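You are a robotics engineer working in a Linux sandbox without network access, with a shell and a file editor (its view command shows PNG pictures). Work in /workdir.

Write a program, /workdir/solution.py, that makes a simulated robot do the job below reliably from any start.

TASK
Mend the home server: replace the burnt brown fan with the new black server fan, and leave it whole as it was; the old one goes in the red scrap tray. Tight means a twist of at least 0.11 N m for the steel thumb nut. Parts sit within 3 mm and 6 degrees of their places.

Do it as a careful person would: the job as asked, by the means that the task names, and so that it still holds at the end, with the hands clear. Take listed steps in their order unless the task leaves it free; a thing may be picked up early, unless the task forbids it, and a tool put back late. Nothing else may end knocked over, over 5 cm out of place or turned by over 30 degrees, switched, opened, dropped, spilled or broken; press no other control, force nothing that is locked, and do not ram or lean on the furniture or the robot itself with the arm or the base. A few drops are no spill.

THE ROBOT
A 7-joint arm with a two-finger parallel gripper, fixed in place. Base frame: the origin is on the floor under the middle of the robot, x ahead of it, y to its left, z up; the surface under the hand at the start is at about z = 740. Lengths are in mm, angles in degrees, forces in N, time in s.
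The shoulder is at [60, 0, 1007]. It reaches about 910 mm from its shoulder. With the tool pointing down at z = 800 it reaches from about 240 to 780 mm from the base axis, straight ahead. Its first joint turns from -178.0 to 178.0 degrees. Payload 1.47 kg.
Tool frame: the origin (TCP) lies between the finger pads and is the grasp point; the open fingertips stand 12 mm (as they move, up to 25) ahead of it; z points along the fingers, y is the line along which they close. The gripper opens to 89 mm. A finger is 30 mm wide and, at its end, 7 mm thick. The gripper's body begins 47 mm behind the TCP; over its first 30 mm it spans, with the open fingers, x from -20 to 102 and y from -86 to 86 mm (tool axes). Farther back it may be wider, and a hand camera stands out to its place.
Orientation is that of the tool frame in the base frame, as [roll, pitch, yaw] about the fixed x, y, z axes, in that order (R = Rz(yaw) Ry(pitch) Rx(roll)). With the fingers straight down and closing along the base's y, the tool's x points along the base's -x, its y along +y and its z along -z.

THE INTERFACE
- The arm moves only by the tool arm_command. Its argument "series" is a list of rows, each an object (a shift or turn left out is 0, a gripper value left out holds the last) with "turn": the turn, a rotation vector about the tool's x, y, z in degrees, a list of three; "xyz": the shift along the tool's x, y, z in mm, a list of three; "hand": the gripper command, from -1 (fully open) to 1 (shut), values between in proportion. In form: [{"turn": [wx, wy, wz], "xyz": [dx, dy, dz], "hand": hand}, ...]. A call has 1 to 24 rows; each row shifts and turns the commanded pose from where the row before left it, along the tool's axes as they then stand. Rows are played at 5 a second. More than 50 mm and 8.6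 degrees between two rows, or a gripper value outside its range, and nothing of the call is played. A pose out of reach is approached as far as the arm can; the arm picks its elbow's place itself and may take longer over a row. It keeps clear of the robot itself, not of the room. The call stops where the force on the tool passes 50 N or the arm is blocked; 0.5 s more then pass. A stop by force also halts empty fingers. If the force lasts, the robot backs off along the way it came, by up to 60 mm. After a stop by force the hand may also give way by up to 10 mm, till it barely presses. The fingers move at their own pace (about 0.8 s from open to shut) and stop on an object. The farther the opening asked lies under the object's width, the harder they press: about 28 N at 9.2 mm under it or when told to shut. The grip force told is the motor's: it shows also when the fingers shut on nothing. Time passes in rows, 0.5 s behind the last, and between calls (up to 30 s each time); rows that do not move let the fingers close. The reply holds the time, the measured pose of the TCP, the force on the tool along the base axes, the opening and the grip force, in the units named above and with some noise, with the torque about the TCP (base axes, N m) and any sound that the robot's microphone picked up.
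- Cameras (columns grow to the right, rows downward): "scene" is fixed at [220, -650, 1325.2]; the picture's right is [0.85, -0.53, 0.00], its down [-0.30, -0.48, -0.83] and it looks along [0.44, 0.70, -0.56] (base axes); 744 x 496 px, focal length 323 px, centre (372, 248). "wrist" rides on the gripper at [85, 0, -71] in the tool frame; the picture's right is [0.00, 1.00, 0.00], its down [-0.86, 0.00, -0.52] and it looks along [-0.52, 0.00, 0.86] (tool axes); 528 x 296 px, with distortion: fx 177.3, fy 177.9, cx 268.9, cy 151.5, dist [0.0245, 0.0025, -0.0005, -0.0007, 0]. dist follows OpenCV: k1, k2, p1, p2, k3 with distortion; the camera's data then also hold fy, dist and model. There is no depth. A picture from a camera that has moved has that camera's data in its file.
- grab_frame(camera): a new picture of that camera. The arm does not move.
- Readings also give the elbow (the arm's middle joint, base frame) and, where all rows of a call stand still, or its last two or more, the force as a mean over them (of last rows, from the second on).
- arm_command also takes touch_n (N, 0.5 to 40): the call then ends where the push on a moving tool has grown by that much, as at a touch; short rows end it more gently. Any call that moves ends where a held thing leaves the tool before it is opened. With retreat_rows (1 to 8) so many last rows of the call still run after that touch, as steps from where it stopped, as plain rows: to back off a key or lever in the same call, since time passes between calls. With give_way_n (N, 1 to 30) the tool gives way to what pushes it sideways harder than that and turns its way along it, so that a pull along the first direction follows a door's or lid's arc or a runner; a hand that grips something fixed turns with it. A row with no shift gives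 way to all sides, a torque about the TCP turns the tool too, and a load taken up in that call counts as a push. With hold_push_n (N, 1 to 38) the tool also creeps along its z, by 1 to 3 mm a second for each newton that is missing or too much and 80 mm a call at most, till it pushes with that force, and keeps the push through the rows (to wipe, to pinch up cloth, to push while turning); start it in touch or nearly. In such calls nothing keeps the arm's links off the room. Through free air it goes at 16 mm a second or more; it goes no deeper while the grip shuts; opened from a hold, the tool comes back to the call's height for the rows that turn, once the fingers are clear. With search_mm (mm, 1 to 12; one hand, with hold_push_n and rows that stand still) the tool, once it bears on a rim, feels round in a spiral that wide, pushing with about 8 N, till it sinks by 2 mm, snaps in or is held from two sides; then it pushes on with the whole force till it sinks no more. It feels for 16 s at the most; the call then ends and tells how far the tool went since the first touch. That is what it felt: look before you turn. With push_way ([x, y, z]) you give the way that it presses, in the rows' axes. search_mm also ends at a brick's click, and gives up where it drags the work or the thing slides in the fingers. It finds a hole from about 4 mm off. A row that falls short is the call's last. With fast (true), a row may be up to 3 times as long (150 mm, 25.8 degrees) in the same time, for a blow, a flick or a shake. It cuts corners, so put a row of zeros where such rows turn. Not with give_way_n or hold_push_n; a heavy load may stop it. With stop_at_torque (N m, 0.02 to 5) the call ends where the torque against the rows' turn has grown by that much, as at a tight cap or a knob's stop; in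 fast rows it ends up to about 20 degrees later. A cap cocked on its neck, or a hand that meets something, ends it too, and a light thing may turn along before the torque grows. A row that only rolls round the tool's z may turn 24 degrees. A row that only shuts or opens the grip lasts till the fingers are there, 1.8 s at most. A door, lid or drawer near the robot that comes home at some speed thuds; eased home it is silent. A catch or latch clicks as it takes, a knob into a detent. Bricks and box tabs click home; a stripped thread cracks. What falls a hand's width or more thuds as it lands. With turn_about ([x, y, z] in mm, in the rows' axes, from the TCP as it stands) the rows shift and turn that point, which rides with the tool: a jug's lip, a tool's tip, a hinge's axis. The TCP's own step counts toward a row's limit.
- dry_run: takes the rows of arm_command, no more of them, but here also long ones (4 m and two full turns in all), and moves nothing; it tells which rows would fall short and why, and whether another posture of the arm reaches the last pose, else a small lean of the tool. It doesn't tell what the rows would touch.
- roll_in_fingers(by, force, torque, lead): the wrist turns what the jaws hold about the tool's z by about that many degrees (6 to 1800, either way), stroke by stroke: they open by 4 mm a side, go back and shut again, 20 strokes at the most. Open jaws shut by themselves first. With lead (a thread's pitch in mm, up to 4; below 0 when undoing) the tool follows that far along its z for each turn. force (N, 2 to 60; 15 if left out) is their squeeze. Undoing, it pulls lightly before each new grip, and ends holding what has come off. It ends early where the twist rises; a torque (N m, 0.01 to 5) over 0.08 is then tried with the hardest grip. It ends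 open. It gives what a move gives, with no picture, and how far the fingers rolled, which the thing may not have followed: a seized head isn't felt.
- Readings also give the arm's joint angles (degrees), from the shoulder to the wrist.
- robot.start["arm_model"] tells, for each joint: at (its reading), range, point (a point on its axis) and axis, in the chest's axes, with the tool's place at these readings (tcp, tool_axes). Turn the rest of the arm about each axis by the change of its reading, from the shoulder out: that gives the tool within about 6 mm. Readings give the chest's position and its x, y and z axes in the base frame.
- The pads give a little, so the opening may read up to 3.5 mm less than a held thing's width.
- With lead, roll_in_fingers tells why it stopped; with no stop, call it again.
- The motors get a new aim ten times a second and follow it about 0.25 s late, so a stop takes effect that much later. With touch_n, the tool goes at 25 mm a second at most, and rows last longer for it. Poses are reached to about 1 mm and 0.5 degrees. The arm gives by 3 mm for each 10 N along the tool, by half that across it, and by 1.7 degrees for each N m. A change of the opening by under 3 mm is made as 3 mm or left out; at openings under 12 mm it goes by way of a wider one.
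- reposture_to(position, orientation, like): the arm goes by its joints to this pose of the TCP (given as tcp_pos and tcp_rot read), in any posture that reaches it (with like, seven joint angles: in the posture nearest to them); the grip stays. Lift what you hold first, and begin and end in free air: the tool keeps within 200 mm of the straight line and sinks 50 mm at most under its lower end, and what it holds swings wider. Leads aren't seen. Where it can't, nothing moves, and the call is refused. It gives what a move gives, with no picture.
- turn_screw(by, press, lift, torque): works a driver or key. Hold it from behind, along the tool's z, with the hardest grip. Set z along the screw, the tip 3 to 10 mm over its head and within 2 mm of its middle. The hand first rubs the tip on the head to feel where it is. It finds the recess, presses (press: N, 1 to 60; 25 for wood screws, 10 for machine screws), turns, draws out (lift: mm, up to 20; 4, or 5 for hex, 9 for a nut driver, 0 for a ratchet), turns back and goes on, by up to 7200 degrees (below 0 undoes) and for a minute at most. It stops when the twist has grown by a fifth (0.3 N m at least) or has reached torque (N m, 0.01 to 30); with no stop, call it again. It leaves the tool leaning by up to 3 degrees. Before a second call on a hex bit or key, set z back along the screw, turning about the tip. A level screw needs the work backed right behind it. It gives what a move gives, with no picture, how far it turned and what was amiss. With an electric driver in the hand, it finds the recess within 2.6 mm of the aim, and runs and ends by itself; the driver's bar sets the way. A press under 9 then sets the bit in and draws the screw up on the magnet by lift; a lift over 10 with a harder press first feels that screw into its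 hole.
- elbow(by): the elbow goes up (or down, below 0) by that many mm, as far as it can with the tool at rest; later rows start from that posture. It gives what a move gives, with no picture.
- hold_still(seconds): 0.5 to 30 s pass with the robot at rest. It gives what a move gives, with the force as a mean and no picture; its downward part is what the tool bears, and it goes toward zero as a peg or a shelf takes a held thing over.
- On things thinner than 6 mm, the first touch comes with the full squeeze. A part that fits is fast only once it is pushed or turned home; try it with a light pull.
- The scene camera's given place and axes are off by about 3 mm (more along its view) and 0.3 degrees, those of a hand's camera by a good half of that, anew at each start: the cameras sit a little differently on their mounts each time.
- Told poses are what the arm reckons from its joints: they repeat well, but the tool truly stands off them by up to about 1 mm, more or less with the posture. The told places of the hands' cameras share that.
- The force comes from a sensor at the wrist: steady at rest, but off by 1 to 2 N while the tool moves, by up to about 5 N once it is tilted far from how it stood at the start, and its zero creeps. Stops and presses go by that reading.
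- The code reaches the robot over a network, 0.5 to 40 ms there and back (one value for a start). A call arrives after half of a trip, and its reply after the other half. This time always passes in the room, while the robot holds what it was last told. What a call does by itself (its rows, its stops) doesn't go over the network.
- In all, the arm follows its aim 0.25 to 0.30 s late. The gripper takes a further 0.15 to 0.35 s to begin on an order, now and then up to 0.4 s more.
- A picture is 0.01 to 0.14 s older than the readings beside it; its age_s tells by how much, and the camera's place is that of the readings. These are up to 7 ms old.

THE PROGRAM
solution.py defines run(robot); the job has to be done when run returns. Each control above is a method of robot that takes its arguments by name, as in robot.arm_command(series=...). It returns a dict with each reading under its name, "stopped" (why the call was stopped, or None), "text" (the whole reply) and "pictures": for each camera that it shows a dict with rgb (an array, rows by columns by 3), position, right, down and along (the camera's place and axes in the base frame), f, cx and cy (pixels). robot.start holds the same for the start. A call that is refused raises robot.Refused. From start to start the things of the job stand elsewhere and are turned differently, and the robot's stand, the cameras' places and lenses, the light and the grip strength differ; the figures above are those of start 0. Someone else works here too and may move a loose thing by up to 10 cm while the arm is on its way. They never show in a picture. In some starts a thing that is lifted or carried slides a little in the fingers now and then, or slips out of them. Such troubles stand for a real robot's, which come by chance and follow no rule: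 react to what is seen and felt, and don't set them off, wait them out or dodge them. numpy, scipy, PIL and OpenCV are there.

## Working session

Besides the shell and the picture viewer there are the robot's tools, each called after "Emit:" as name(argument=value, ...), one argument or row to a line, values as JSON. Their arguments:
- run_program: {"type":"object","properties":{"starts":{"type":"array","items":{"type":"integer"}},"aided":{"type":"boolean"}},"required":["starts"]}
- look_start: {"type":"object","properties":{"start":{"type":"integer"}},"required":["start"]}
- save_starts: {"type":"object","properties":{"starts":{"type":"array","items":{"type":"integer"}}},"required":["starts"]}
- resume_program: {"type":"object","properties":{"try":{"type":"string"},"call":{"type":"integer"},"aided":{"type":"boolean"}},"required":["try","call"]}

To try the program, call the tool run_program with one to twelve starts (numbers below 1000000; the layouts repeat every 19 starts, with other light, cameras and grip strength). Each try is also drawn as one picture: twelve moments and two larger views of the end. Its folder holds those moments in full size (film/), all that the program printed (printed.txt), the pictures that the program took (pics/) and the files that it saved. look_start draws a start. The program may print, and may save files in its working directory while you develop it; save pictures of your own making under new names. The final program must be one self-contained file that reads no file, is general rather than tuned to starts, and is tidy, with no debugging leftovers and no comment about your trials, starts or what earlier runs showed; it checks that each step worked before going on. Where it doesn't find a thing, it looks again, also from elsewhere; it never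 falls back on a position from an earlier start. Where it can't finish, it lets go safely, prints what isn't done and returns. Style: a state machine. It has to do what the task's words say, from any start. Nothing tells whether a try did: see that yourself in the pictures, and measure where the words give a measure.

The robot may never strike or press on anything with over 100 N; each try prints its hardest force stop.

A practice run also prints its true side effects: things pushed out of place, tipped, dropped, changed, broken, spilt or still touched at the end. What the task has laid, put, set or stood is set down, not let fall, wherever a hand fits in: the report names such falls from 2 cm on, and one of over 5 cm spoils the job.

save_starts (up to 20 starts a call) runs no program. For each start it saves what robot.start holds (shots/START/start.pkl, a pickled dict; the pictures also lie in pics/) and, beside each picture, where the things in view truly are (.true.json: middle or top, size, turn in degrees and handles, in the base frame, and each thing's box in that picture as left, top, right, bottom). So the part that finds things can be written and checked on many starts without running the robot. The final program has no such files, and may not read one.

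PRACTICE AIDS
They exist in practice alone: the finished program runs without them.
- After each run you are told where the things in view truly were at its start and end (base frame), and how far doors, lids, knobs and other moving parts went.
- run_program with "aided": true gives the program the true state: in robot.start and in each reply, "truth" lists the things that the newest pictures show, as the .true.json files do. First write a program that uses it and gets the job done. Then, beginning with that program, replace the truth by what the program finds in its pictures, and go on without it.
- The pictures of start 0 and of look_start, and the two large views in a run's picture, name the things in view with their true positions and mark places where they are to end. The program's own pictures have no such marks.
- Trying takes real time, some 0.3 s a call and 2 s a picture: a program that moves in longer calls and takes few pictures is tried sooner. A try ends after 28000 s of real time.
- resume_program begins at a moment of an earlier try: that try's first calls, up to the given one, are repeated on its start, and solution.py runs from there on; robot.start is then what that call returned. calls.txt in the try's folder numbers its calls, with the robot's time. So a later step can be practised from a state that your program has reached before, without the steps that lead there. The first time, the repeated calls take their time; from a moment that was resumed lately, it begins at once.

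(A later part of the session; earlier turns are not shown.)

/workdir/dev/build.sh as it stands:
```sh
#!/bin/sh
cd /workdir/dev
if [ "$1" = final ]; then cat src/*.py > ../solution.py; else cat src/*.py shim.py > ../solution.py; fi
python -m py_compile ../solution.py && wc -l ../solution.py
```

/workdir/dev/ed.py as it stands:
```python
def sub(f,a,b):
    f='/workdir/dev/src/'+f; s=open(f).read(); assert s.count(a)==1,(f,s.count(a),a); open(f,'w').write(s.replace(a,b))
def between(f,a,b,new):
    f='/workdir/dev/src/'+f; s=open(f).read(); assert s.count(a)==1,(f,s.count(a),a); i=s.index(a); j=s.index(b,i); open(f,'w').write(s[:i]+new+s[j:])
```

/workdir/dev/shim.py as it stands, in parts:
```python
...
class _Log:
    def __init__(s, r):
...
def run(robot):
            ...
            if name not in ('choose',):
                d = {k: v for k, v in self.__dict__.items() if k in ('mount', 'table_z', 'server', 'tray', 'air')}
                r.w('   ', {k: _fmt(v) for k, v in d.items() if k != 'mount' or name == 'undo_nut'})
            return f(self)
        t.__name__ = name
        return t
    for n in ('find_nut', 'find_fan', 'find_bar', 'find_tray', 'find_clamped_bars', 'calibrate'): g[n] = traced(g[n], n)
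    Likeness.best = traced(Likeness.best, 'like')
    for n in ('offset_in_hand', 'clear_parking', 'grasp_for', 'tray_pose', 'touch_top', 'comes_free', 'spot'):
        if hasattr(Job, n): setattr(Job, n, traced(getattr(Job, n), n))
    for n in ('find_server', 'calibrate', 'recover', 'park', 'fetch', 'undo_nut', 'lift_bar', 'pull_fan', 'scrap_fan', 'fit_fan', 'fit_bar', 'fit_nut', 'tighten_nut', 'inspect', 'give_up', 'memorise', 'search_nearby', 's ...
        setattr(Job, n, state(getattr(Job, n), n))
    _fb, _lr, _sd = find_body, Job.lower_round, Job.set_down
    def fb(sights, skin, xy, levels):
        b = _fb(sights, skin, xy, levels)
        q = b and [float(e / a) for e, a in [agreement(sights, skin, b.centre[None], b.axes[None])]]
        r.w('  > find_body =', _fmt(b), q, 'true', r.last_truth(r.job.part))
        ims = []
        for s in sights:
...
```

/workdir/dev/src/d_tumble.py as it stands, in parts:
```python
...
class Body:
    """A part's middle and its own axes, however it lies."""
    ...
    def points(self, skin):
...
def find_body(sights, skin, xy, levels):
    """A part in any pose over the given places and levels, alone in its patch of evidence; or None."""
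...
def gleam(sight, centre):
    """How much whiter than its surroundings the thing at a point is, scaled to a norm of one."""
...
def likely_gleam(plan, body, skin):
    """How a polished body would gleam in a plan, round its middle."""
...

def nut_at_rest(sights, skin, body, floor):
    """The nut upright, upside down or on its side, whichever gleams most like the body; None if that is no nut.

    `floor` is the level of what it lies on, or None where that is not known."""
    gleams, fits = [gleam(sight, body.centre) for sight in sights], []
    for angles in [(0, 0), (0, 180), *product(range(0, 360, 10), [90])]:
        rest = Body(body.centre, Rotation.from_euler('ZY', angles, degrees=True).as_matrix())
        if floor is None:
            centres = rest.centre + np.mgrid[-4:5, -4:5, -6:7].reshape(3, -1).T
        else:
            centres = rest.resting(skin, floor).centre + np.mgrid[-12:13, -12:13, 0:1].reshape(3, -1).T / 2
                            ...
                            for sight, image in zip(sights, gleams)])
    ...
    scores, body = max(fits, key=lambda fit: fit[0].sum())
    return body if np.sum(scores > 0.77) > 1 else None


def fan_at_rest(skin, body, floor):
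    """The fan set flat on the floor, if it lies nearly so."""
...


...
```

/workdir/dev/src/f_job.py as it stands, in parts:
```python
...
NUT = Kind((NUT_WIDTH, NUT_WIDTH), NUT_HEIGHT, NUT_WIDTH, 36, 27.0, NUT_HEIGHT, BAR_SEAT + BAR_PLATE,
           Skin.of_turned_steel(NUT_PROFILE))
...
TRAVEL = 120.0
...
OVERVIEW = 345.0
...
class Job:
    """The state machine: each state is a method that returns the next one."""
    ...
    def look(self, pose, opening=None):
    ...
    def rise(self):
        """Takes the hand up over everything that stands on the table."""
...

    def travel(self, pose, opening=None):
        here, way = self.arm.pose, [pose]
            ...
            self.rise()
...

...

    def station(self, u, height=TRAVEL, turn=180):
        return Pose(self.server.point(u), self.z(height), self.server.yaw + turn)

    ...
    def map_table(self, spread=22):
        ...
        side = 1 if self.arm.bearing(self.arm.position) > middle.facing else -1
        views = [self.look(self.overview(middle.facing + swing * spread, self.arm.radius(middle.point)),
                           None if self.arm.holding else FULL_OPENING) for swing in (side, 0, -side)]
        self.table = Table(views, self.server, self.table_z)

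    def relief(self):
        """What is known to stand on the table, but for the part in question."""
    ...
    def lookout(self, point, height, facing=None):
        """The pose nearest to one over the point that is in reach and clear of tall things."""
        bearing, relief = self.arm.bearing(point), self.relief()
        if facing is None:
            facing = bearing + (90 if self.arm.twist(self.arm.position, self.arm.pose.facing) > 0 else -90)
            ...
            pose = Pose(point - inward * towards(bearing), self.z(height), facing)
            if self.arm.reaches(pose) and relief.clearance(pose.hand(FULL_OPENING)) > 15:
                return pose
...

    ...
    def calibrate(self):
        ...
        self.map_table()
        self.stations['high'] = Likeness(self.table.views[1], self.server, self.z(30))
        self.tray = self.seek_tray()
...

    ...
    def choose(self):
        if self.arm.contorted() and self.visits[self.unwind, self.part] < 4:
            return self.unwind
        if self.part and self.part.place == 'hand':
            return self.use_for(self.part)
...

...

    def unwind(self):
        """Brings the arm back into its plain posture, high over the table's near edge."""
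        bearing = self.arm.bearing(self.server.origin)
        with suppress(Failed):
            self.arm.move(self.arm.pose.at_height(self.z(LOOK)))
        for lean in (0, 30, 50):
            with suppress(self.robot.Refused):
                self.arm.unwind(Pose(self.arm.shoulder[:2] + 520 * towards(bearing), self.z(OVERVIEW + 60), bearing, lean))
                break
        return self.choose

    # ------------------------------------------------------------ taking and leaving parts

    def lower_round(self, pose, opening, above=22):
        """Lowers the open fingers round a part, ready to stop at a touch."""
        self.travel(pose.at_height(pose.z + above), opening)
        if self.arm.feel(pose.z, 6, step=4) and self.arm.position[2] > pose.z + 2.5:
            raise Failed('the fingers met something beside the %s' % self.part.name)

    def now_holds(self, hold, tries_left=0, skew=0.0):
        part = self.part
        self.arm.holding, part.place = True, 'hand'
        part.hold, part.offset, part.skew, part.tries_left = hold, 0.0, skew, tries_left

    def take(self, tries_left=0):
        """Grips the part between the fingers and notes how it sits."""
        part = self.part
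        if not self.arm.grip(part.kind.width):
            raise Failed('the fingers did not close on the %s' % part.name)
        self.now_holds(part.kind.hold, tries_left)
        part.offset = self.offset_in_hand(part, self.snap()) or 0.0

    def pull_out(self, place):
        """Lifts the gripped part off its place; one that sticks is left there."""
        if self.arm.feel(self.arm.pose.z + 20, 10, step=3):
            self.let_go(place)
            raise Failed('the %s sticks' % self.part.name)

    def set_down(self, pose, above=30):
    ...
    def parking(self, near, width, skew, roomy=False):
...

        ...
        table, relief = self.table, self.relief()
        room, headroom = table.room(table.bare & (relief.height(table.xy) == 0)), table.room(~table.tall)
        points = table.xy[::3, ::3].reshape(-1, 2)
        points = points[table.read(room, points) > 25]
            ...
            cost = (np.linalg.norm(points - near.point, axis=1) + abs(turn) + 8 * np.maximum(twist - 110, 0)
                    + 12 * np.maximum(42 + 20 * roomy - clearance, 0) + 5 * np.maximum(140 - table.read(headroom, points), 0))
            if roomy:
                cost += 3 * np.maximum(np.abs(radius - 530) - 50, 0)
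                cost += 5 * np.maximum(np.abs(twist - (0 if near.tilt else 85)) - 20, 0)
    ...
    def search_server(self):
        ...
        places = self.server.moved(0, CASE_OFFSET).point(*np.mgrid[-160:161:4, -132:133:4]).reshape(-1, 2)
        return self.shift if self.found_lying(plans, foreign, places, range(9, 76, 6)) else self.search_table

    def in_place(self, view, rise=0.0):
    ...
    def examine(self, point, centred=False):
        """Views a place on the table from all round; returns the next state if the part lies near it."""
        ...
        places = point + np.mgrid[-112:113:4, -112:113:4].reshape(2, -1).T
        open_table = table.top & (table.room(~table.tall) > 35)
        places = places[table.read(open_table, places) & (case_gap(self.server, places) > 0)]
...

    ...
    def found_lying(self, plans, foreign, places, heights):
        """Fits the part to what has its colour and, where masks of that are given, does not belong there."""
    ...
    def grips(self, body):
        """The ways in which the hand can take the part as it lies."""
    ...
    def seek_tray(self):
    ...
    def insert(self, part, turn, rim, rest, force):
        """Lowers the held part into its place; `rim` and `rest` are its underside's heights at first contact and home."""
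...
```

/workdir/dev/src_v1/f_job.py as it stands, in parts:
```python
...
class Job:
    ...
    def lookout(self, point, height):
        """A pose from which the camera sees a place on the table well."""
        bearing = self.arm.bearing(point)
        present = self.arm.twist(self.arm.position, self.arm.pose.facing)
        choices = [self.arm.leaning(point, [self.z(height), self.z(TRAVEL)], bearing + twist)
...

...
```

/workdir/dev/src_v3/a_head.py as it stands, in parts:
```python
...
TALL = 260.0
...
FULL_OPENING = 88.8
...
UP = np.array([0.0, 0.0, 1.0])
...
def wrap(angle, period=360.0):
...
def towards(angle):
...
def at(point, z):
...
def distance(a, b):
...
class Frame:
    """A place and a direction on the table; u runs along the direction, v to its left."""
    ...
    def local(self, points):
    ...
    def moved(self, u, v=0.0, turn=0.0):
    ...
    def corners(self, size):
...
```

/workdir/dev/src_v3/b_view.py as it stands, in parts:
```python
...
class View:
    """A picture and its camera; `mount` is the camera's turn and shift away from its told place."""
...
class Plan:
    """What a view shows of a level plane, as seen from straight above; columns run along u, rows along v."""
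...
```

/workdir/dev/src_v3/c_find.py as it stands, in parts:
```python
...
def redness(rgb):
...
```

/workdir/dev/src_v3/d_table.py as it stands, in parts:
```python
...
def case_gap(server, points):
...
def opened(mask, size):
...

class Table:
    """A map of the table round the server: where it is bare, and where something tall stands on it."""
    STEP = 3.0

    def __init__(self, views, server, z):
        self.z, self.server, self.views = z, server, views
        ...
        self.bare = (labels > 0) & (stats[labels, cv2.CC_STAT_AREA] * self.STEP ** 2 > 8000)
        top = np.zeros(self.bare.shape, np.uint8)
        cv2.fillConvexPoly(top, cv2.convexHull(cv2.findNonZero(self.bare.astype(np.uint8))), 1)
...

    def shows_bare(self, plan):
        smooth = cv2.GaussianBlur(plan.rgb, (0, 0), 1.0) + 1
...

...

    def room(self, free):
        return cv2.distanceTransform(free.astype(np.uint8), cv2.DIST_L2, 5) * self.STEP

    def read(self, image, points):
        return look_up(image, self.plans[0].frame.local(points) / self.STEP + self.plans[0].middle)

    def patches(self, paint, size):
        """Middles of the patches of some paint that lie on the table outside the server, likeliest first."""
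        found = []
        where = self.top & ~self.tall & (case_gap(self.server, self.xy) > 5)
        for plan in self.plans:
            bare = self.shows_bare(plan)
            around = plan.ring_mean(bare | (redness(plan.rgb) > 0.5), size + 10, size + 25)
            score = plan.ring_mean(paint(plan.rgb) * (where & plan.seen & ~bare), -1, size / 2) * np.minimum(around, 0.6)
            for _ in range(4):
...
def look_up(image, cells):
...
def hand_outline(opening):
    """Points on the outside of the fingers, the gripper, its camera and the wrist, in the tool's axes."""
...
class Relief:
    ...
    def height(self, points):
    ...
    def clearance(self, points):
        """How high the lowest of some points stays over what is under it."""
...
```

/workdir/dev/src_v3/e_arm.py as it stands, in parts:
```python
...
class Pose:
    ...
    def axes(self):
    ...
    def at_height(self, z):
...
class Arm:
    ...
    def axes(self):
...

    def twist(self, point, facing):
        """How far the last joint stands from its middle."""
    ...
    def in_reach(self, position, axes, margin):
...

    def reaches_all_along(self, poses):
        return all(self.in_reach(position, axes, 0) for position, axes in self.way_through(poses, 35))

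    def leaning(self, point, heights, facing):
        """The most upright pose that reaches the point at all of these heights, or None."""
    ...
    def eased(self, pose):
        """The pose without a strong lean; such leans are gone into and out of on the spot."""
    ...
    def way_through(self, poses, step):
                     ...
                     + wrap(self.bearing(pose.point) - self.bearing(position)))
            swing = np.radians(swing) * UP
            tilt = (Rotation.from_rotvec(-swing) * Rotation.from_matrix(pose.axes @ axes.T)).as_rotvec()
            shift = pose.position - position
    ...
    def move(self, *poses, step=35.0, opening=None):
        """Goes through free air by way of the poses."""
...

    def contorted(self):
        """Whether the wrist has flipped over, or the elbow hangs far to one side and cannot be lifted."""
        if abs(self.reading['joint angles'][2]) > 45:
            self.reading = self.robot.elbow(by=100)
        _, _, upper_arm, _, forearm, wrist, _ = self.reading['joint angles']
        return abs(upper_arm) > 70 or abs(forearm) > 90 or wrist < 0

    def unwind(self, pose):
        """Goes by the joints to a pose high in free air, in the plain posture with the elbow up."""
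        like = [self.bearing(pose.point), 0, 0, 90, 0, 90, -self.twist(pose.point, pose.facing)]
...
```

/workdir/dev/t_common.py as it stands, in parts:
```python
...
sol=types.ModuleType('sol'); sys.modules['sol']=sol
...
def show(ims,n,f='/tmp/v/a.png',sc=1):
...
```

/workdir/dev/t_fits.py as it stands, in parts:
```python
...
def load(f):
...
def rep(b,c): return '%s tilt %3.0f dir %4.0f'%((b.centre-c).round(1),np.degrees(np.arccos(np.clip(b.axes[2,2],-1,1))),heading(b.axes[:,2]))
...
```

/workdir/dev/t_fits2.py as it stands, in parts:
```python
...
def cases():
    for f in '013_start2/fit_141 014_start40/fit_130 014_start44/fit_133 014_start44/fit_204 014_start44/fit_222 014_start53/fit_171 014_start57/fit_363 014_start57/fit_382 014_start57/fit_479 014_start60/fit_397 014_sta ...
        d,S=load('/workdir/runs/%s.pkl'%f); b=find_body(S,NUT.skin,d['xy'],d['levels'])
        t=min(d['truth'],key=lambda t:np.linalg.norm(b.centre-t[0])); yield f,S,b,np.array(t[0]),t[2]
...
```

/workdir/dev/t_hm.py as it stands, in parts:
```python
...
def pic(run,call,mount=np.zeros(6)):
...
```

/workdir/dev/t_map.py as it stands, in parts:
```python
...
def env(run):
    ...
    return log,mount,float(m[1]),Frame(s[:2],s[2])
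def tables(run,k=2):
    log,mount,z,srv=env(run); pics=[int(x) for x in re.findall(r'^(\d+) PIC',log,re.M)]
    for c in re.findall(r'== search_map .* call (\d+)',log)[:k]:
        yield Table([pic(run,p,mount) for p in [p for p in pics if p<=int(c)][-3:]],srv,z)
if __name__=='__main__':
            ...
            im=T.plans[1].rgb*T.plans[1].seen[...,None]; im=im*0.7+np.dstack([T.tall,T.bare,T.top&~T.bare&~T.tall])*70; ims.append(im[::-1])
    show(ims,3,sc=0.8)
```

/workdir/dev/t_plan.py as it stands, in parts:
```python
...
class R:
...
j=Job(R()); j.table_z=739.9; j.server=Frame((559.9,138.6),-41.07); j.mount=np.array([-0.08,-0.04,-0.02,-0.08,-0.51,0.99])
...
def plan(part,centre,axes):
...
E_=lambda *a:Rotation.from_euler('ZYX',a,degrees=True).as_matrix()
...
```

View /tmp/v/a.png

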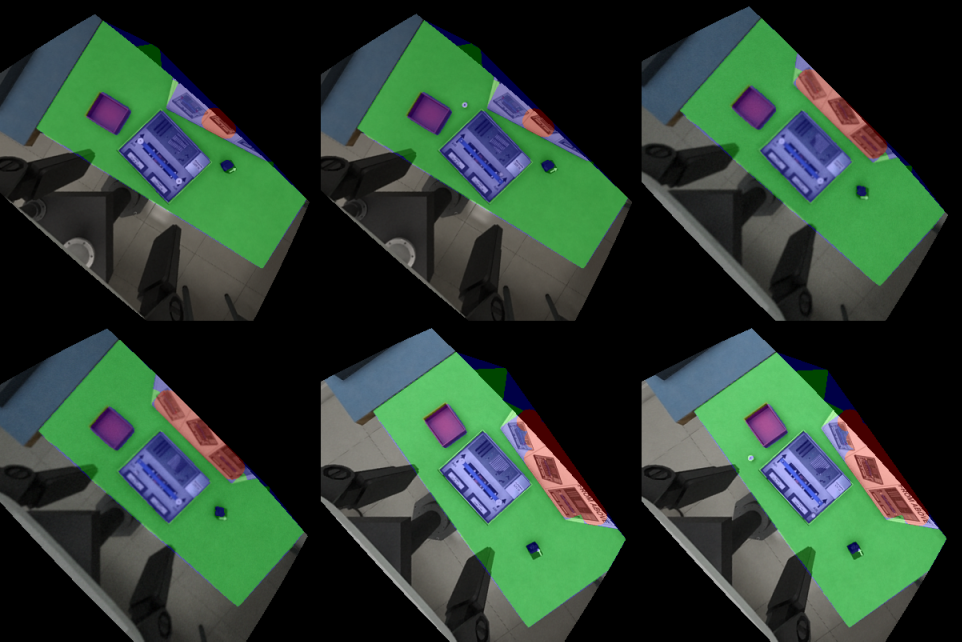

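```bash
cd /workdir; for r in 73 74 77 81; do python dev/rec.py 016_start$r | head -5 | cut -c1-210; done; cat > /tmp/c2.py <<'E'
import sys; sys.path.insert(0,'/workdir/dev')
from t_map import *
ims=[]
for run in ('016_start73','016_start74','016_start77','016_start81'):
    log,mount,z,srv=env(run); pics=[int(x) for x in re.findall(r'^(\d+) PIC',log,re.M)]
    c=int(re.findall(r'== search_server .* call (\d+)',log)[0]); ps=[p for p in pics if p>c]
    V=pic(run,ps[0],mount); ims.append(V.rgb)
    V=pic(run,ps[2 if '81' in run else 1 if '73' in run else 4],mount); ims.append(Plan(V,srv.moved(0,21),z+15,(190,115),0.78).rgb[::-1])
show(ims,2)
E
python /tmp/c2.py
```

```text
98 park INJECT left nut [334. 408. 860.] tilt 47
100 park PRINT park: the left nut slipped
111 search_server > find_body = B(335.3,373.6,752.9 tilt154 x[-0.48, -0.84, 0.25] z[-0.43, -0.02, -0.9]) [0.39768106987853286] true [([336, 372, 754], -137, 90), ([483, 278, 794], -46, 0)]
111 search_server > find_body nut_at_rest = None
125 search_map > find_body = None None true [([336, 372, 754], -137, 90), ([483, 278, 794], -46, 0)]
161 park INJECT right nut [449. 278. 860.] tilt 0
163 park PRINT park: the right nut slipped
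174 search_server > find_body = B(439.9,299.7,746.5 tilt148 x[0.08, 0.86, -0.51] z[-0.17, -0.49, -0.85]) [0.32785845553873094] true [([307, 554, 746], -4, 0), ([438, 301, 754], 125, 90)]
174 search_server > find_body nut_at_rest = None
188 search_map > find_body = None None true [([307, 554, 746], -4, 0), ([438, 301, 754], 125, 90)]
161 undo_nut INJECT right nut [524. 304. 860.] tilt 51
163 undo_nut PRINT undo_nut: the right nut slipped
174 search_server > find_body = B(505.6,247.3,752.8 tilt152 x[-0.39, -0.8, 0.46] z[-0.29, -0.37, -0.88]) [0.44865687158353773] true [([278, 455, 746], -5, 0), ([505, 248, 754], -119, 90)]
174 search_server > find_body nut_at_rest = B(504.6,246.3,753.8 tilt90 x[-0, 0, -1] z[-0.87, 0.5, 0])
188 search_map > find_body = None None true [([278, 455, 746], -5, 0), ([505, 248, 754], -119, 90)]
176 park INJECT bar [422. 453. 860.] tilt 35
178 park PRINT park: the bar slipped
189 search_server > find_body = B(410,446.8,768.9 tilt10 x[-0.47, 0.88, -0.11] z[-0.17, 0.04, 0.99]) [0.45933067401001104] true [([409, 449, 770], -62, 7)]
205 search_map > find_body = B(410.4,449.5,768.1 tilt8 x[-0.47, 0.87, -0.14] z[-0.01, 0.15, 0.99]) [0.4231924881869966] true [([409, 449, 770], -62, 7)]
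205 search_map PRINT search_map: the bar is not to be seen within reach
```

View /tmp/v/a.png

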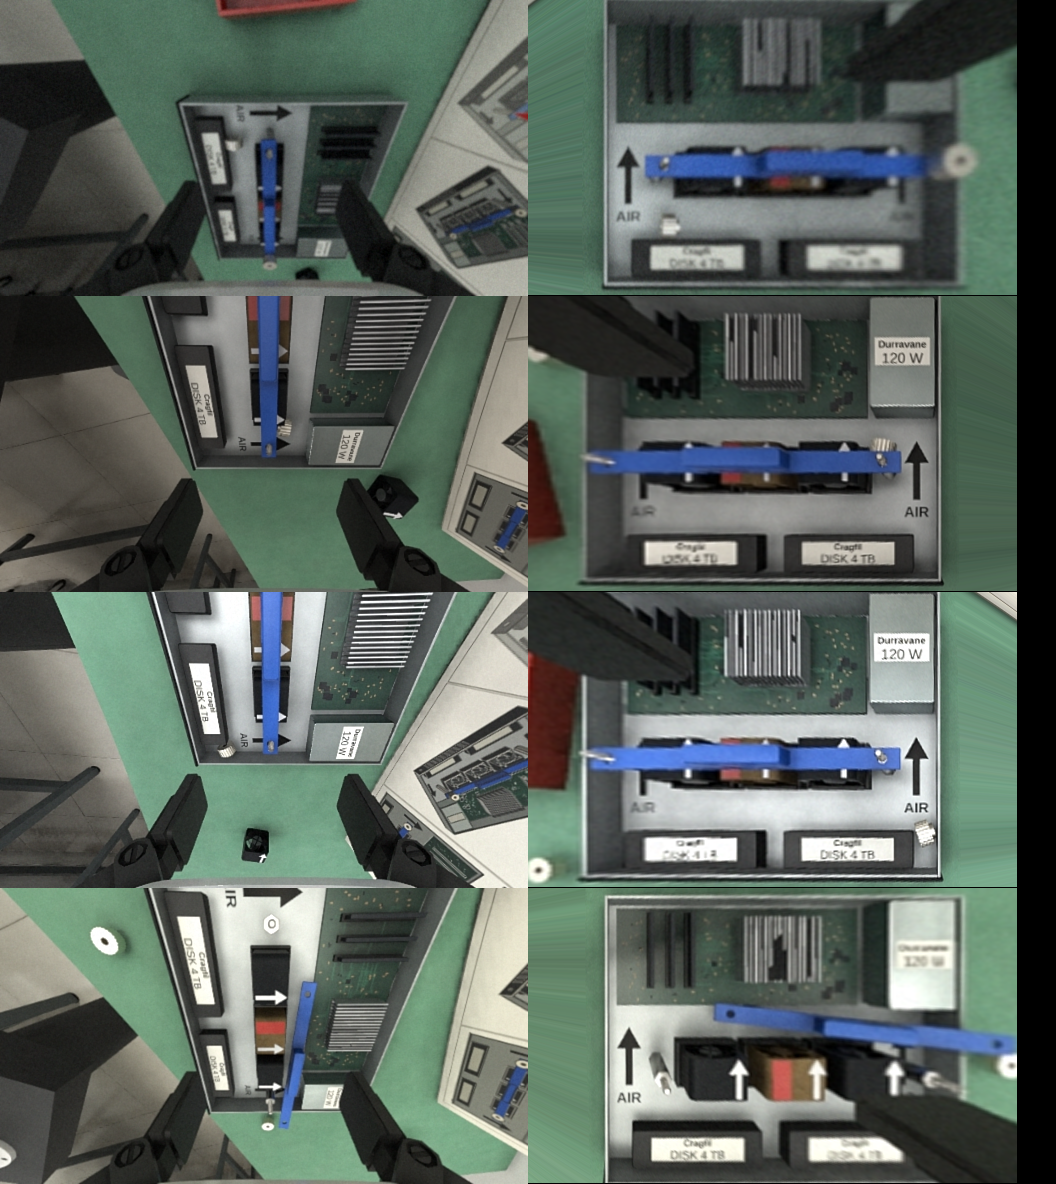

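```bash
cd /workdir; cat > /tmp/e8.py <<'E'
import sys; sys.path.insert(0,'/workdir/dev')
from ed import *
T='d_table.py'
sub(T,'''class Table:
    """A map of the table round the server: where it is bare, and where something tall stands on it."""''','''def hull(cells, shape):
    mask = np.zeros(shape, np.uint8)
    return cv2.fillConvexPoly(mask, cv2.convexHull(np.round(cells).astype(np.int32)), 1) > 0


class Table:
    """A map of the table round the server: where it is bare, and where something tall may stand.

    All that lies beside and behind the bare table counts as tall; only the side towards the robot is open."""''')
sub(T,'def __init__(self, views, server, z):','def __init__(self, views, server, z, shoulder):')
between(T,'''        top = np.zeros(self.bare.shape, np.uint8)''','''    def shows_bare''','''        cells = np.argwhere(self.bare)[:, ::-1]
        self.top = hull(cells, bare.shape)
        robot = Frame(shoulder, server.yaw).corners((600, 0))
        front = hull(np.vstack([cells, self.cells(robot)]), bare.shape) & ~self.top
        red = np.any([redness(plan.rgb) > 0.5 for plan in self.plans], axis=0) & self.top
        bulky = opened(~self.bare & ~front & ~red & (gap > 25), 25) > 0
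        self.tall = (self.room(~bulky) < 30) & ~self.bare & ~front & (gap > 15)
        self.headroom = self.room(~self.tall)

''')
between(T,'''    def room(self, free):''','''    def patches''','''    def room(self, free):
        return np.minimum(cv2.distanceTransform(free.astype(np.uint8), cv2.DIST_L2, 5), len(free)) * self.STEP

    def cells(self, points):
        return self.plans[0].frame.local(points) / self.STEP + self.plans[0].middle

    def read(self, image, points):
        return look_up(image, self.cells(points))

    def brushes(self, points):
        """How many of the points come close to something tall."""
        return int(np.sum((self.read(self.headroom, points) < 10) & (points[..., 2] < self.z + TALL + 40)))

''')
A='e_arm.py'
between(A,'''    def reaches_all_along''','''    def leaning''','''    def drawn_in(self, pose, radius):
        """The pose, brought towards the shoulder till it is within that radius."""
        return replace(pose, point=self.out_at(self.bearing(pose.point), min(radius, self.radius(pose.point))))

''')
sub(A,'''    def twist(self, point, facing):''','''    def out_at(self, bearing, radius):
        return self.shoulder[:2] + radius * towards(bearing)

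    def twist(self, point, facing):''')
sub(A,'''            swing = np.radians(swing) * UP
''','''            swing = np.radians(swing if abs(swing) < 340 else wrap(swing)) * UP
''')
between(A,'''    def contorted''','''    def unwind''','''    def contorted(self):
        """Whether the wrist has flipped or wound over, or the upper arm stays turned far when the elbow is lifted."""
        if abs(self.reading['joint angles'][2]) > 35:
            self.reading = self.robot.elbow(by=100)
        _, _, upper_arm, _, forearm, wrist, hand = self.reading['joint angles']
        wound = abs(self.twist(self.aim, self.pose.facing) + hand) > 180
        return wound or abs(upper_arm) > 70 or abs(forearm) > 90 or wrist < 0

''')
F='f_job.py'
between(F,'''    def travel(self, pose, opening=None):''','''    def station(self''','''    def unwind(self):
        """Brings the arm back into its plain posture, high over the table's near edge."""
        bearing = self.arm.bearing(self.arm.aim)
        pose = Pose(self.arm.out_at(bearing, 480), self.z(OVERVIEW + 60), bearing)
        with suppress(Failed):
            self.arm.move(replace(pose, facing=self.arm.pose.facing))
        for lean in (0, 30, 50):
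            with suppress(self.robot.Refused):
                self.arm.unwind(replace(pose, lean=lean))
                break

    def ways_to(self, pose):
        """The straight way to a pose, and detours ever nearer to the robot."""
        high = pose.at_height(max(pose.z, self.z(TRAVEL)))
        arrival = [self.arm.eased(high), high, pose]
        yield arrival
        for radius in range(640, 390, -60):
            yield [self.arm.drawn_in(each, radius) for each in (self.arm.pose, arrival[0])] + arrival

    def hazard(self, poses):
        """Whether a way leaves the arm's reach, and how much of the hand comes close to something tall at worst."""
        way, hand = self.arm.way_through(poses, 35), hand_outline(self.arm.opening)
        brushes = max(self.table.brushes(position + hand @ axes.T) for position, axes in way) if self.table else 0
        return not all(self.arm.in_reach(position, axes, 0) for position, axes in way), brushes

    def travel(self, pose, opening=None):
        here, way = self.arm.pose, [pose]
        if distance(here.point, pose.point) > 12 or abs(wrap(here.facing - pose.facing)) > 12:
            self.rise()
            if self.arm.contorted():
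                self.unwind()
            way = min(self.ways_to(pose), key=self.hazard)
        self.arm.move(*way, step=25 if self.arm.holding else 35, opening=opening)

    def overview(self, bearing, radius=560.0):
        return Pose(self.arm.out_at(bearing, min(radius, 620.0)), self.z(OVERVIEW), bearing, 20)

''')
between(F,'''    def unwind(self):
        """Brings the arm back into its plain posture, high over the table's near edge."""
        bearing = self.arm.bearing(self.server.origin)''','''    # ------------------------------------------------------------ taking and leaving''','')
sub(F,'''        if self.arm.contorted() and self.visits[self.unwind, self.part] < 4:
            return self.unwind
''','')
sub(F,'Table(views, self.server, self.table_z)','Table(views, self.server, self.table_z, self.arm.shoulder)')
sub(F,'''        bearing, relief = self.arm.bearing(point), self.relief()
        if facing is None:''','''        bearing = self.arm.bearing(point)
        if facing is None:''')
sub(F,'''and relief.clearance(pose.hand(FULL_OPENING)) > 15:''','''and not self.table.brushes(pose.hand(FULL_OPENING)):''')
sub(F,'''        room, headroom = table.room(table.bare & (relief.height(table.xy) == 0)), table.room(~table.tall)
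''','''        room = table.room(table.bare & (relief.height(table.xy) == 0))
''')
sub(F,'''
                    + 12 * np.maximum(42 + 20 * roomy - clearance, 0) + 5 * np.maximum(140 - table.read(headroom, points), 0))''','''
                    + 12 * np.maximum(42 + 20 * roomy - clearance, 0)
                    + 5 * np.maximum(140 - table.read(table.headroom, points), 0))''')
sub(F,'(table.room(~table.tall) > 35)','(table.headroom > 35)')
sub('d_tumble.py','return body if np.sum(scores > 0.77) > 1 else None','return body if floor is None or np.sum(scores > 0.77) > 1 else None')
E
python /tmp/e8.py; python dev/names.py; sed -i "s/, 'shift', 'unwind')/, 'shift')/; s/'comes_free', 'spot')/'comes_free', 'spot', 'unwind')/" dev/shim.py
sed -i 's/\]\],srv,z)/]],srv,z,np.array([60.,0,1007]))/; s/def tables(run,k=2)/def tables(run,k=1)/; s/show(ims,3,sc=0.8)/show(ims,5,sc=0.62)/' dev/t_map.py; python dev/t_map.py $(ls runs | grep -E '^01[56]' | grep -v -E 'start(75|80)')
```

```text
unused: []
self attrs missing: set()
long lines: 12
```

View /tmp/v/a.png

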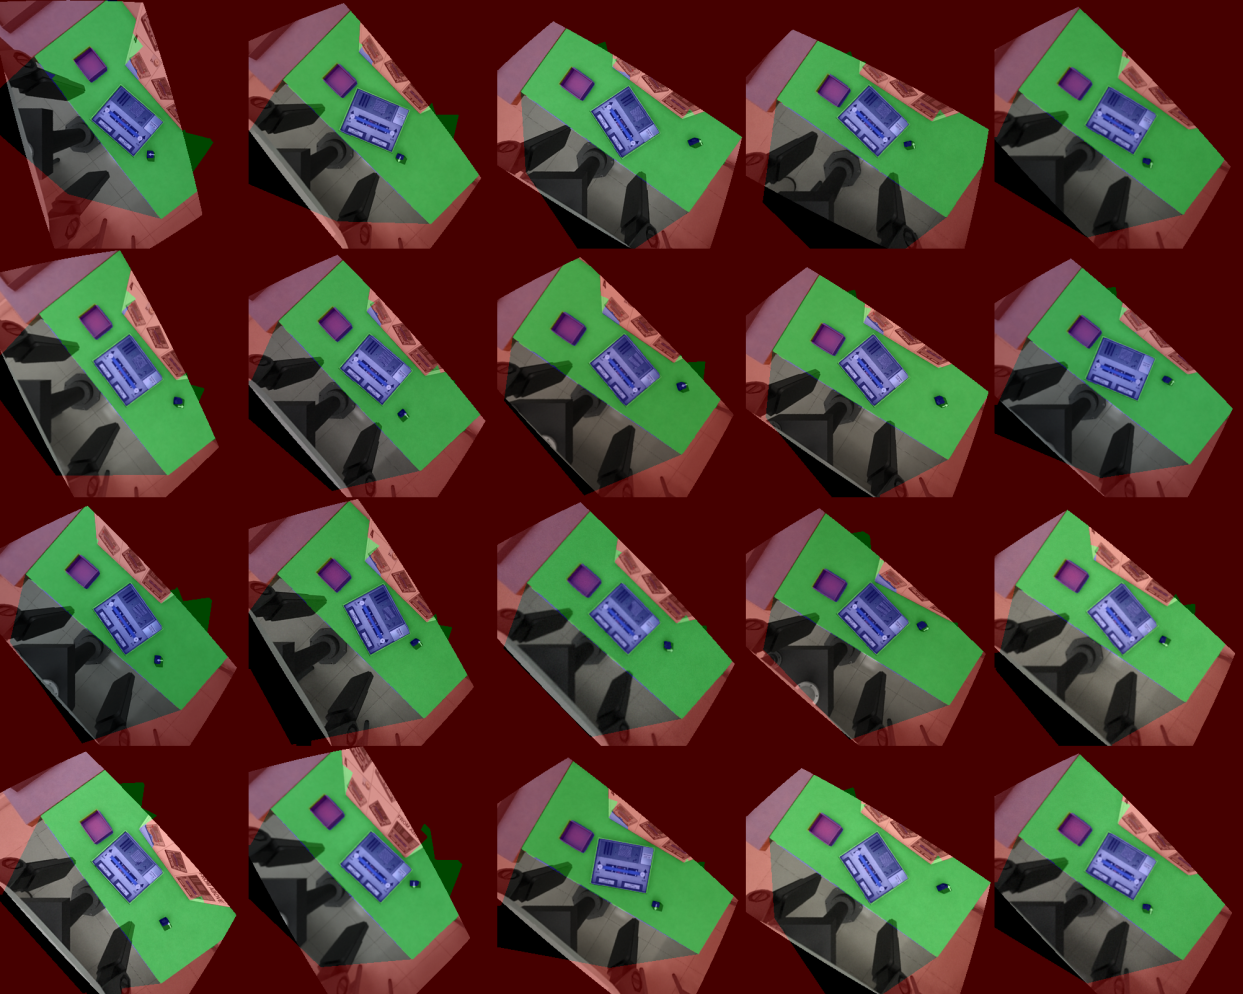

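```bash
cd /workdir; cat > /tmp/e9.py <<'E'
import sys; sys.path.insert(0,'/workdir/dev')
from ed import *
T='d_table.py'; F='f_job.py'
between(T,'''        bulky = opened(''','''        self.headroom''','''        covered = opened(~self.bare & ~front & ~red & (gap > 20), 5)
        _, labels = cv2.connectedComponents(covered)
        self.tall = np.isin(labels, labels[opened(covered, 25) > 0])
''')
between(F,'''    def overview(self, bearing''','''    def station(self''','''    def overview(self, bearing, radius=560.0, outward=False):
        point = self.arm.out_at(bearing, min(radius, 620.0) + 80 * outward)
        return Pose(point, self.z(OVERVIEW), bearing, 40 if outward else 20)

''')
between(F,'''        views = [self.look(self.overview(middle.facing + swing''','''        self.table = Table(''','''        poses = [self.overview(middle.facing + side * swing * spread, self.arm.radius(middle.point), outward)
                 for swing, outward in ((1, False), (1, True), (0, False), (-1, True), (-1, False))]
        views = [self.look(pose, None if self.arm.holding else FULL_OPENING) for pose in poses]
''')
sub(F,'self.table.views[1]','self.table.views[2]')
E
python /tmp/e9.py; python dev/names.py; cat dev/t_plan.py; cat /tmp/cov.py
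```

```text
unused: []
self attrs missing: set()
long lines: 12
from t_hm import *
import time
class R:
    Refused=KeyError
    start=pickle.load(open('/workdir/shots/13/start.pkl','rb'))
j=Job(R()); j.table_z=739.9; j.server=Frame((559.9,138.6),-41.07); j.mount=np.array([-0.08,-0.04,-0.02,-0.08,-0.51,0.99])
vs=[load('010_start32',n,j.mount) for n in (247,249,252)]
t=time.time(); j.table=Table(vs,j.server,j.table_z); j.tray=j.seek_tray()
for p in j.parts: p.place='lost'
def P(p): return 'P(%.1f,%.1f,%.1f,f%.0f,l%.0f,t%.0f)'%(*p.point,p.z-j.table_z,p.facing,p.lean,p.tilt)
def plan(part,centre,axes):
    j.part=part; part.body=Body(np.array(centre,float),axes); t=time.time()
    try:
        g,goal=j.plan_shift(); print(part.name,np.round(centre),'slant %.0f'%j.slant(axes),P(g.pose),'w%.0f/%.0f cost %.0f skew %.0f'%(g.width,g.opening,g.cost,g.skew),'->',P(goal),'slant %.0f'%j.slant(goal.axes@Rotation.from_euler('z',g.pose.facing-goal.facing,degrees=True).as_matrix().T.T@np.eye(3)) if 0 else 'slant %.0f'%j.slant(g.goal.axes@g.pose.axes.T@axes),'tw %.0f %.0f r%.0f'%(j.arm.twist(g.pose.point,g.pose.facing),j.arm.twist(goal.point,goal.facing),j.arm.radius(goal.point)),'held',((part.body.centre-g.pose.position)@g.pose.axes).round(),'sink %.1f'%((((part.body.points(part.kind.skin)-g.pose.position)@g.pose.axes)@goal.axes[2]).min()-(hand_outline(g.width)@goal.axes[2]).min()),'%.1fs'%(time.time()-t))
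    except Failed as e: print(part.name,e)
E_=lambda *a:Rotation.from_euler('ZYX',a,degrees=True).as_matrix()
S=lambda u,v,h:at(j.server.point(u,v),739.9+h)
if __name__=='__main__':
    plan(j.new_fan,(608,57,773),E_(-131,0,77))
    plan(j.new_fan,S(200,0,14),E_(10,0,90))
    plan(j.new_fan,S(200,0,20),E_(10,90,0))
    plan(j.new_fan,S(200,0,20),E_(10,180,0))
    for yaw in range(0,360,45): plan(j.nuts[0],S(190,-30,10),E_(yaw,90,0))
    plan(j.nuts[0],S(190,-30,6.5),E_(10,180,0))
    for yaw in range(0,360,45): plan(j.new_fan,S(200,0,14),E_(yaw,0,90))
    plan(j.nuts[0],S(50,-32,10),E_(10,0,0))
    plan(j.nuts[0],S(50,-32,14),E_(10,90,0))
    plan(j.nuts[0],S(50,32,10),E_(10,0,0))
    plan(j.nuts[0],S(115,0,10),E_(10,0,0))
    plan(j.nuts[0],S(-45,90,12),E_(10,0,0))
    for yaw in (40,5,-40,95,140,220): plan(j.bar,S(230,0,7),E_(yaw,0,94))
    plan(j.bar,S(220,0,8.5),E_(40,0,180))
    plan(j.bar,S(220,0,8.5),E_(40,0,0))
    plan(j.bar,S(0,-30,40),E_(-31,10,30))
    plan(j.bar,S(0,-30,38),E_(-31,0,90))
import sys; sys.path.insert(0,'/workdir/dev')
from t_plan import *
for p in (j.bar,j.new_fan,j.nuts[1]): p.place='server'
j.new_fan.slot=j.old_fan.slot=0
j.part=j.nuts[0]; rel=j.relief()
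ring=np.array([r*towards(a) for r in (0,5,10) for a in range(0,360,30)])
for name,E,h in (('flat',E_(10,0,0),6.5),('side',E_(10,90,0),10)):
    print(name)
    for v in range(114,-80,-16):
        row=''
        for u in range(-118,119,14):
            p=j.server.point(u,v); hs=rel.height(p+ring); 
            if np.ptp(hs)>1: row+=' '; continue
            row+='.' if any(j.grips(Body(at(p,j.table_z+hs.max()+h),E))) else 'X'
        print('%4d'%v,row)
```

```bash
cd /workdir; python - <<'E'
s=open('dev/t_plan.py').read()
a=s.index('j=Job(R())'); b=s.index('for p in j.parts')
s=s[:a]+'''RUN='016_start77'; _,m_,z_,srv_=env(RUN); j=Job(R()); j.table_z=z_; j.server=srv_; j.mount=m_
if not os.path.exists('/workdir/dev/table77.pkl'): pickle.dump([v.picture for v in next(tables(RUN)).views],open('/workdir/dev/table77.pkl','wb'))
j.table=Table([View(p,m_) for p in pickle.load(open('/workdir/dev/table77.pkl','rb'))],srv_,z_,j.arm.shoulder); j.tray=j.seek_tray()
'''+s[b:]
s=s.replace('from t_hm import *','from t_map import *')
open('dev/t_plan.py','w').write(s)
E
cat > dev/t_cov.py <<'E'
import sys; sys.path.insert(0,'/workdir/dev')
from t_plan import *
from multiprocessing import Pool
for p in (j.bar,j.new_fan,j.nuts[1]): p.place='server'
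j.new_fan.slot=j.old_fan.slot=0
j.part=j.nuts[0]; rel=j.relief(); y=j.server.yaw
ring=np.array([r*towards(a) for r in (0,5,9) for a in range(0,360,30)])
K=(('flat',E_(10,0,0),6.5),('side u',E_(y,90,0),10),('side v',E_(y+90,90,0),10),('side 45',E_(y+45,90,0),10))
def one(a):
    k,u,v=a; p=j.server.point(u,v); hs=rel.height(p+ring)
    if np.ptp(hs)>1: return ' '
    return '.' if any(j.grips(Body(at(p,j.table_z+hs.max()+K[k][2]),K[k][1]))) else 'X'
U=(-118,-112,-104,-90,-70,-50,-20,10,40,60,80,104,112,118); V=(114,100,70,52,36,28,16,0,-16,-28,-36,-64)
with Pool(os.cpu_count()) as P_:
    for v in V: print('%4d'%v,' | '.join(''.join(P_.map(one,[(k,u,v) for u in U])) for k in range(4)))
E
nproc; time python dev/t_cov.py
```

```text
2
 114 XX      XX ... | ..      XX ... | XX      XX ... | XX      XX ...
 100 XX  .  ... ... | ..  .  ... ... | ..  .  ... ... | ..  .  ... ...
  70 X.X .   .. ... | ... .   .. ... | ... .   .. ... | ... .   .. ...
  52 ...   ....     | ...   ....     | ...   ....     | ...   ....    
  36 .........X     | .........X     | ..........     | ..........    
  28 XX..  ...X..XX | X...  ....X.XX | ....  ...XX.XX | XX..  .....XXX
  16 .X          XX | XX          XX | .X          XX | XX          XX
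   0 ..          XX | ..          XX | XX          XX | ..          XX
 -16 XX          XX | XX          XX | .X          XX | XX          XX
 -28 .X...XX XXX.XX | XX..... ....XX | ....XXX XXX..X | X...... ....XX
 -36 .X.XXXXXXXX.XX | XX..........XX | ....XX.X...... | ..............
 -64    .... ...    |    .... ...    |    .... ...    |    .... ...   
real	4m6.240s
user	7m1.107s
sys	0m0.288s
```

```bash
cd /workdir; cat > /tmp/c3.py <<'E'
import sys; sys.path.insert(0,'/workdir/dev')
from t_fits import *
def per_view(sights,skin,b):
    return [float(s.plan.read(cv2.filter2D(gleam(s,b.centre),-1,likely_gleam(s.plan,b,skin)),b.centre[None,None])[0,0]) for s in sights]
ims=[]
for f in ('016_start73/fit_111','016_start74/fit_174','016_start77/fit_174','016_start76/fit_111','016_start79/fit_177'):
    if not os.path.exists('/workdir/runs/%s.pkl'%f): print('no',f); continue
    d,S=load('/workdir/runs/%s.pkl'%f); b=find_body(S,NUT.skin,d['xy'],d['levels'])
    t=min(d['truth'],key=lambda t:np.linalg.norm(b.centre-t[0])); c=np.array(t[0],float)
    for fl in (None,744.0):
        src=open('/workdir/dev/src/d_tumble.py').read(); a=src.index('def nut_at_rest'); e=src.index('def fan_at_rest'); g=dict(sol.__dict__); exec(src[a:e].replace('> 0.77','> 0'),g)
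        r=g['nut_at_rest'](S,NUT.skin,b,fl); print(f,t,S[0].plan.frame.yaw,rep(r,c),np.round(per_view(S,NUT.skin,r),2))
    for x in S:
        k=x.plan.cells(c).round().astype(int); sl=np.s_[k[1]-25:k[1]+25,k[0]-25:k[0]+25]
        ims+= [cv2.resize(x.plan.rgb[sl],(100,100)), cv2.resize(x.evidence[sl]*127+128,(100,100)),cv2.resize(gleam(x,b.centre)[sl]*3000,(100,100))]
show(ims,12)
E
python /tmp/c3.py; python dev/rec.py 016_start76 | cut -c1-200 | head -8
```

```text
016_start73/fit_111 ([336.0, 372.0, 754.0], -137.0, 90) -45.65963243563297 [-3.6 -0.5  2.3] tilt  90 dir  -60 [0.69 0.79 0.   0.63]
016_start73/fit_111 ([336.0, 372.0, 754.0], -137.0, 90) -45.65963243563297 [-3.1 -2.   0. ] tilt  90 dir  130 [0.71 0.82 0.   0.59]
016_start74/fit_174 ([438.0, 301.0, 754.0], 125.0, 90) -46.240336527124526 [ 1.7 -0.6 -0.3] tilt  90 dir   10 [0.26 0.64 0.82 0.  ]
016_start74/fit_174 ([438.0, 301.0, 754.0], 125.0, 90) -46.240336527124526 [ 2.2 -0.1  0. ] tilt  90 dir   20 [0.26 0.66 0.83 0.  ]
016_start77/fit_174 ([505.0, 248.0, 754.0], -119.0, 90) -47.84664741987221 [-0.4 -1.7 -0.2] tilt  90 dir  150 [0.75 0.   0.87 0.84]
016_start77/fit_174 ([505.0, 248.0, 754.0], -119.0, 90) -47.84664741987221 [-0.4 -1.2  0. ] tilt  90 dir  150 [0.75 0.   0.87 0.84]
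016_start76/fit_111 ([386.0, 595.0, 746.0], -61.0, 0) -50.147526813486394 [ 3.8 -4.   6.3] tilt  90 dir  -60 [0.52 0.55 0.8  0.46]
016_start76/fit_111 ([386.0, 595.0, 746.0], -61.0, 0) -50.147526813486394 [ 5.3 -5.5  8. ] tilt  90 dir  -60 [0.49 0.55 0.8  0.46]
no 016_start79/fit_177
98 park INJECT left nut [375. 561. 860.] tilt 47
100 park PRINT park: the left nut slipped
111 search_server > find_body = B(394.5,588.1,757.0 tilt93 x[0.03, 0.11, -0.99] z[0.72, -0.69, -0.05]) [0.49057155976187483] true [([386, 595, 746], -61, 0), ([520, 395, 794], -50, 0)]
111 search_server > find_body nut_at_rest = None
125 search_map > find_body = B(385.2,596.4,745.8 tilt5 x[0.94, 0.33, 0.08] z[-0.08, -0.01, 1]) [0.9549635130121914] true [([386, 595, 746], -61, 0), ([520, 395, 794], -50, 0)]
125 search_map > find_body nut_at_rest = B(385.7,595.4,747.0 tilt0 x[1, 0, 0] z[0, 0, 1])
234 shift > lower_round P(676.2,378.1,772.3,f59.9,l22,t0) 44.0
240 shift > set_down P(645.3,268.8,772.3,f89.9,l22,t0)
```

View /tmp/v/a.png

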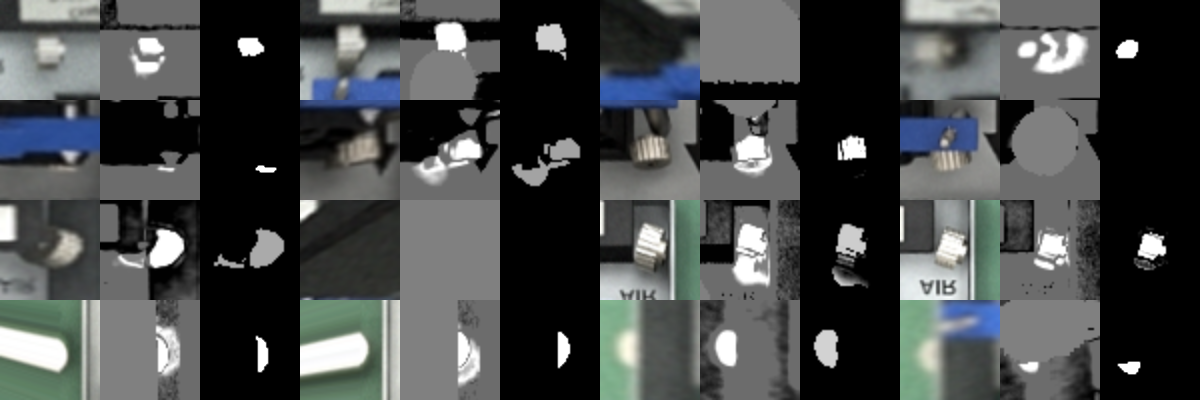

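```bash
cd /workdir; cat > /tmp/e10.py <<'E'
import sys; sys.path.insert(0,'/workdir/dev')
from ed import *
F='f_job.py'
sub(F,'''        return self.shift if self.found_lying(plans, foreign, places, range(9, 76, 6)) else self.search_table
''','''        if not self.found_lying(plans, foreign, places, range(9, 76, 6)):
            return self.search_table
        if case_gap(self.server, part.frame.origin) > 0:
            return self.examine(part.frame.origin) or self.shift
        return self.shift
''')
E
python /tmp/e10.py; sed -i "s/^_DROP = .*/_DROP = {'*': 0.0}; _SEED = 0/" dev/shim.py; sh dev/build.sh
```

```text
2126 ../solution.py
```

Emit:
save_starts(
  starts=[84,85,86,87,88,89,90,91,92,93,94,95,96,97,98,99,100,101,102,103],
)

```text
shots/84: start.pkl, pics/000_scene.true.json, pics/000_wrist.true.json
shots/85: start.pkl, pics/000_scene.true.json, pics/000_wrist.true.json
shots/86: start.pkl, pics/000_scene.true.json, pics/000_wrist.true.json
shots/87: start.pkl, pics/000_scene.true.json, pics/000_wrist.true.json
shots/88: start.pkl, pics/000_scene.true.json, pics/000_wrist.true.json
shots/89: start.pkl, pics/000_scene.true.json, pics/000_wrist.true.json
shots/90: start.pkl, pics/000_scene.true.json, pics/000_wrist.true.json
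shots/91: start.pkl, pics/000_scene.true.json, pics/000_wrist.true.json
shots/92: start.pkl, pics/000_scene.true.json, pics/000_wrist.true.json
shots/93: start.pkl, pics/000_scene.true.json, pics/000_wrist.true.json
shots/94: start.pkl, pics/000_scene.true.json, pics/000_wrist.true.json
shots/95: start.pkl, pics/000_scene.true.json, pics/000_wrist.true.json
shots/96: start.pkl, pics/000_scene.true.json, pics/000_wrist.true.json
shots/97: start.pkl, pics/000_scene.true.json, pics/000_wrist.true.json
shots/98: start.pkl, pics/000_scene.true.json, pics/000_wrist.true.json
shots/99: start.pkl, pics/000_scene.true.json, pics/000_wrist.true.json
shots/100: start.pkl, pics/000_scene.true.json, pics/000_wrist.true.json
shots/101: start.pkl, pics/000_scene.true.json, pics/000_wrist.true.json
shots/102: start.pkl, pics/000_scene.true.json, pics/000_wrist.true.json
shots/103: start.pkl, pics/000_scene.true.json, pics/000_wrist.true.json
```

```bash
cd /workdir; python - <<'E'
import pickle,glob,numpy as np
for s in range(84,104):
    d=pickle.load(open('/workdir/shots/%d/start.pkl'%s,'rb')); p=d['tcp_pos']; print(s,s%19,[round(x) for x in p],round(np.degrees(np.arctan2(p[1],p[0]-60))),[round(x) for x in d['joint angles']],[round(x) for x in d['chest position']])
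E
```

```text
84 8 [289, 307, 986] 53 [53, -17, 0, 132, 0, 66, -127] [0, 0, 1007]
85 9 [62, 486, 1012] 90 [89, 2, 1, 108, 0, 71, -90] [0, 0, 1007]
86 10 [349, 323, 1017] 48 [47, -9, 1, 118, 0, 71, -132] [0, 0, 1007]
87 11 [171, 326, 1038] 71 [72, -26, -1, 130, 0, 76, -108] [0, 0, 1007]
88 12 [403, 300, 1065] 41 [41, -5, 0, 106, 0, 78, -139] [0, 0, 1007]
89 13 [328, 414, 987] 57 [57, 4, 1, 109, 0, 67, -123] [0, 0, 1007]
90 14 [460, 52, 1060] 7 [90, -41, -59, 115, -34, 90, -142] [0, 0, 1007]
91 15 [462, 41, 1062] 6 [86, -38, -59, 115, -32, 88, -145] [0, 0, 1007]
92 16 [77, 522, 1052] 88 [88, 8, 0, 93, 0, 79, -92] [0, 0, 1007]
93 17 [446, 123, 1020] 18 [97, -39, -62, 121, -34, 82, -133] [0, 0, 1007]
94 18 [464, -27, 1007] -4 [79, -44, -64, 122, -38, 83, -151] [0, 0, 1007]
95 0 [111, 350, 1034] 82 [81, -24, 0, 130, 0, 75, -98] [0, 0, 1007]
96 1 [430, 281, 1087] 37 [37, -3, 0, 100, 0, 82, -143] [0, 0, 1007]
97 2 [253, 265, 1034] 54 [54, -30, 0, 134, 0, 76, -126] [0, 0, 1007]
98 3 [417, 199, 1033] 29 [62, -16, -29, 120, -8, 74, -144] [0, 0, 1007]
99 4 [440, 303, 1040] 39 [36, 1, 2, 103, 0, 75, -141] [0, 0, 1007]
100 5 [-44, 459, 1039] 103 [103, -2, 0, 107, 0, 75, -77] [0, 0, 1007]
101 6 [-4, 399, 1081] 99 [98, -14, 1, 113, 0, 81, -81] [0, 0, 1007]
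102 7 [128, 356, 983] 79 [79, -21, 0, 136, 0, 66, -101] [0, 0, 1007]
103 8 [380, -14, 1066] -3 [74, -57, -45, 126, -37, 99, -142] [0, 0, 1007]
```

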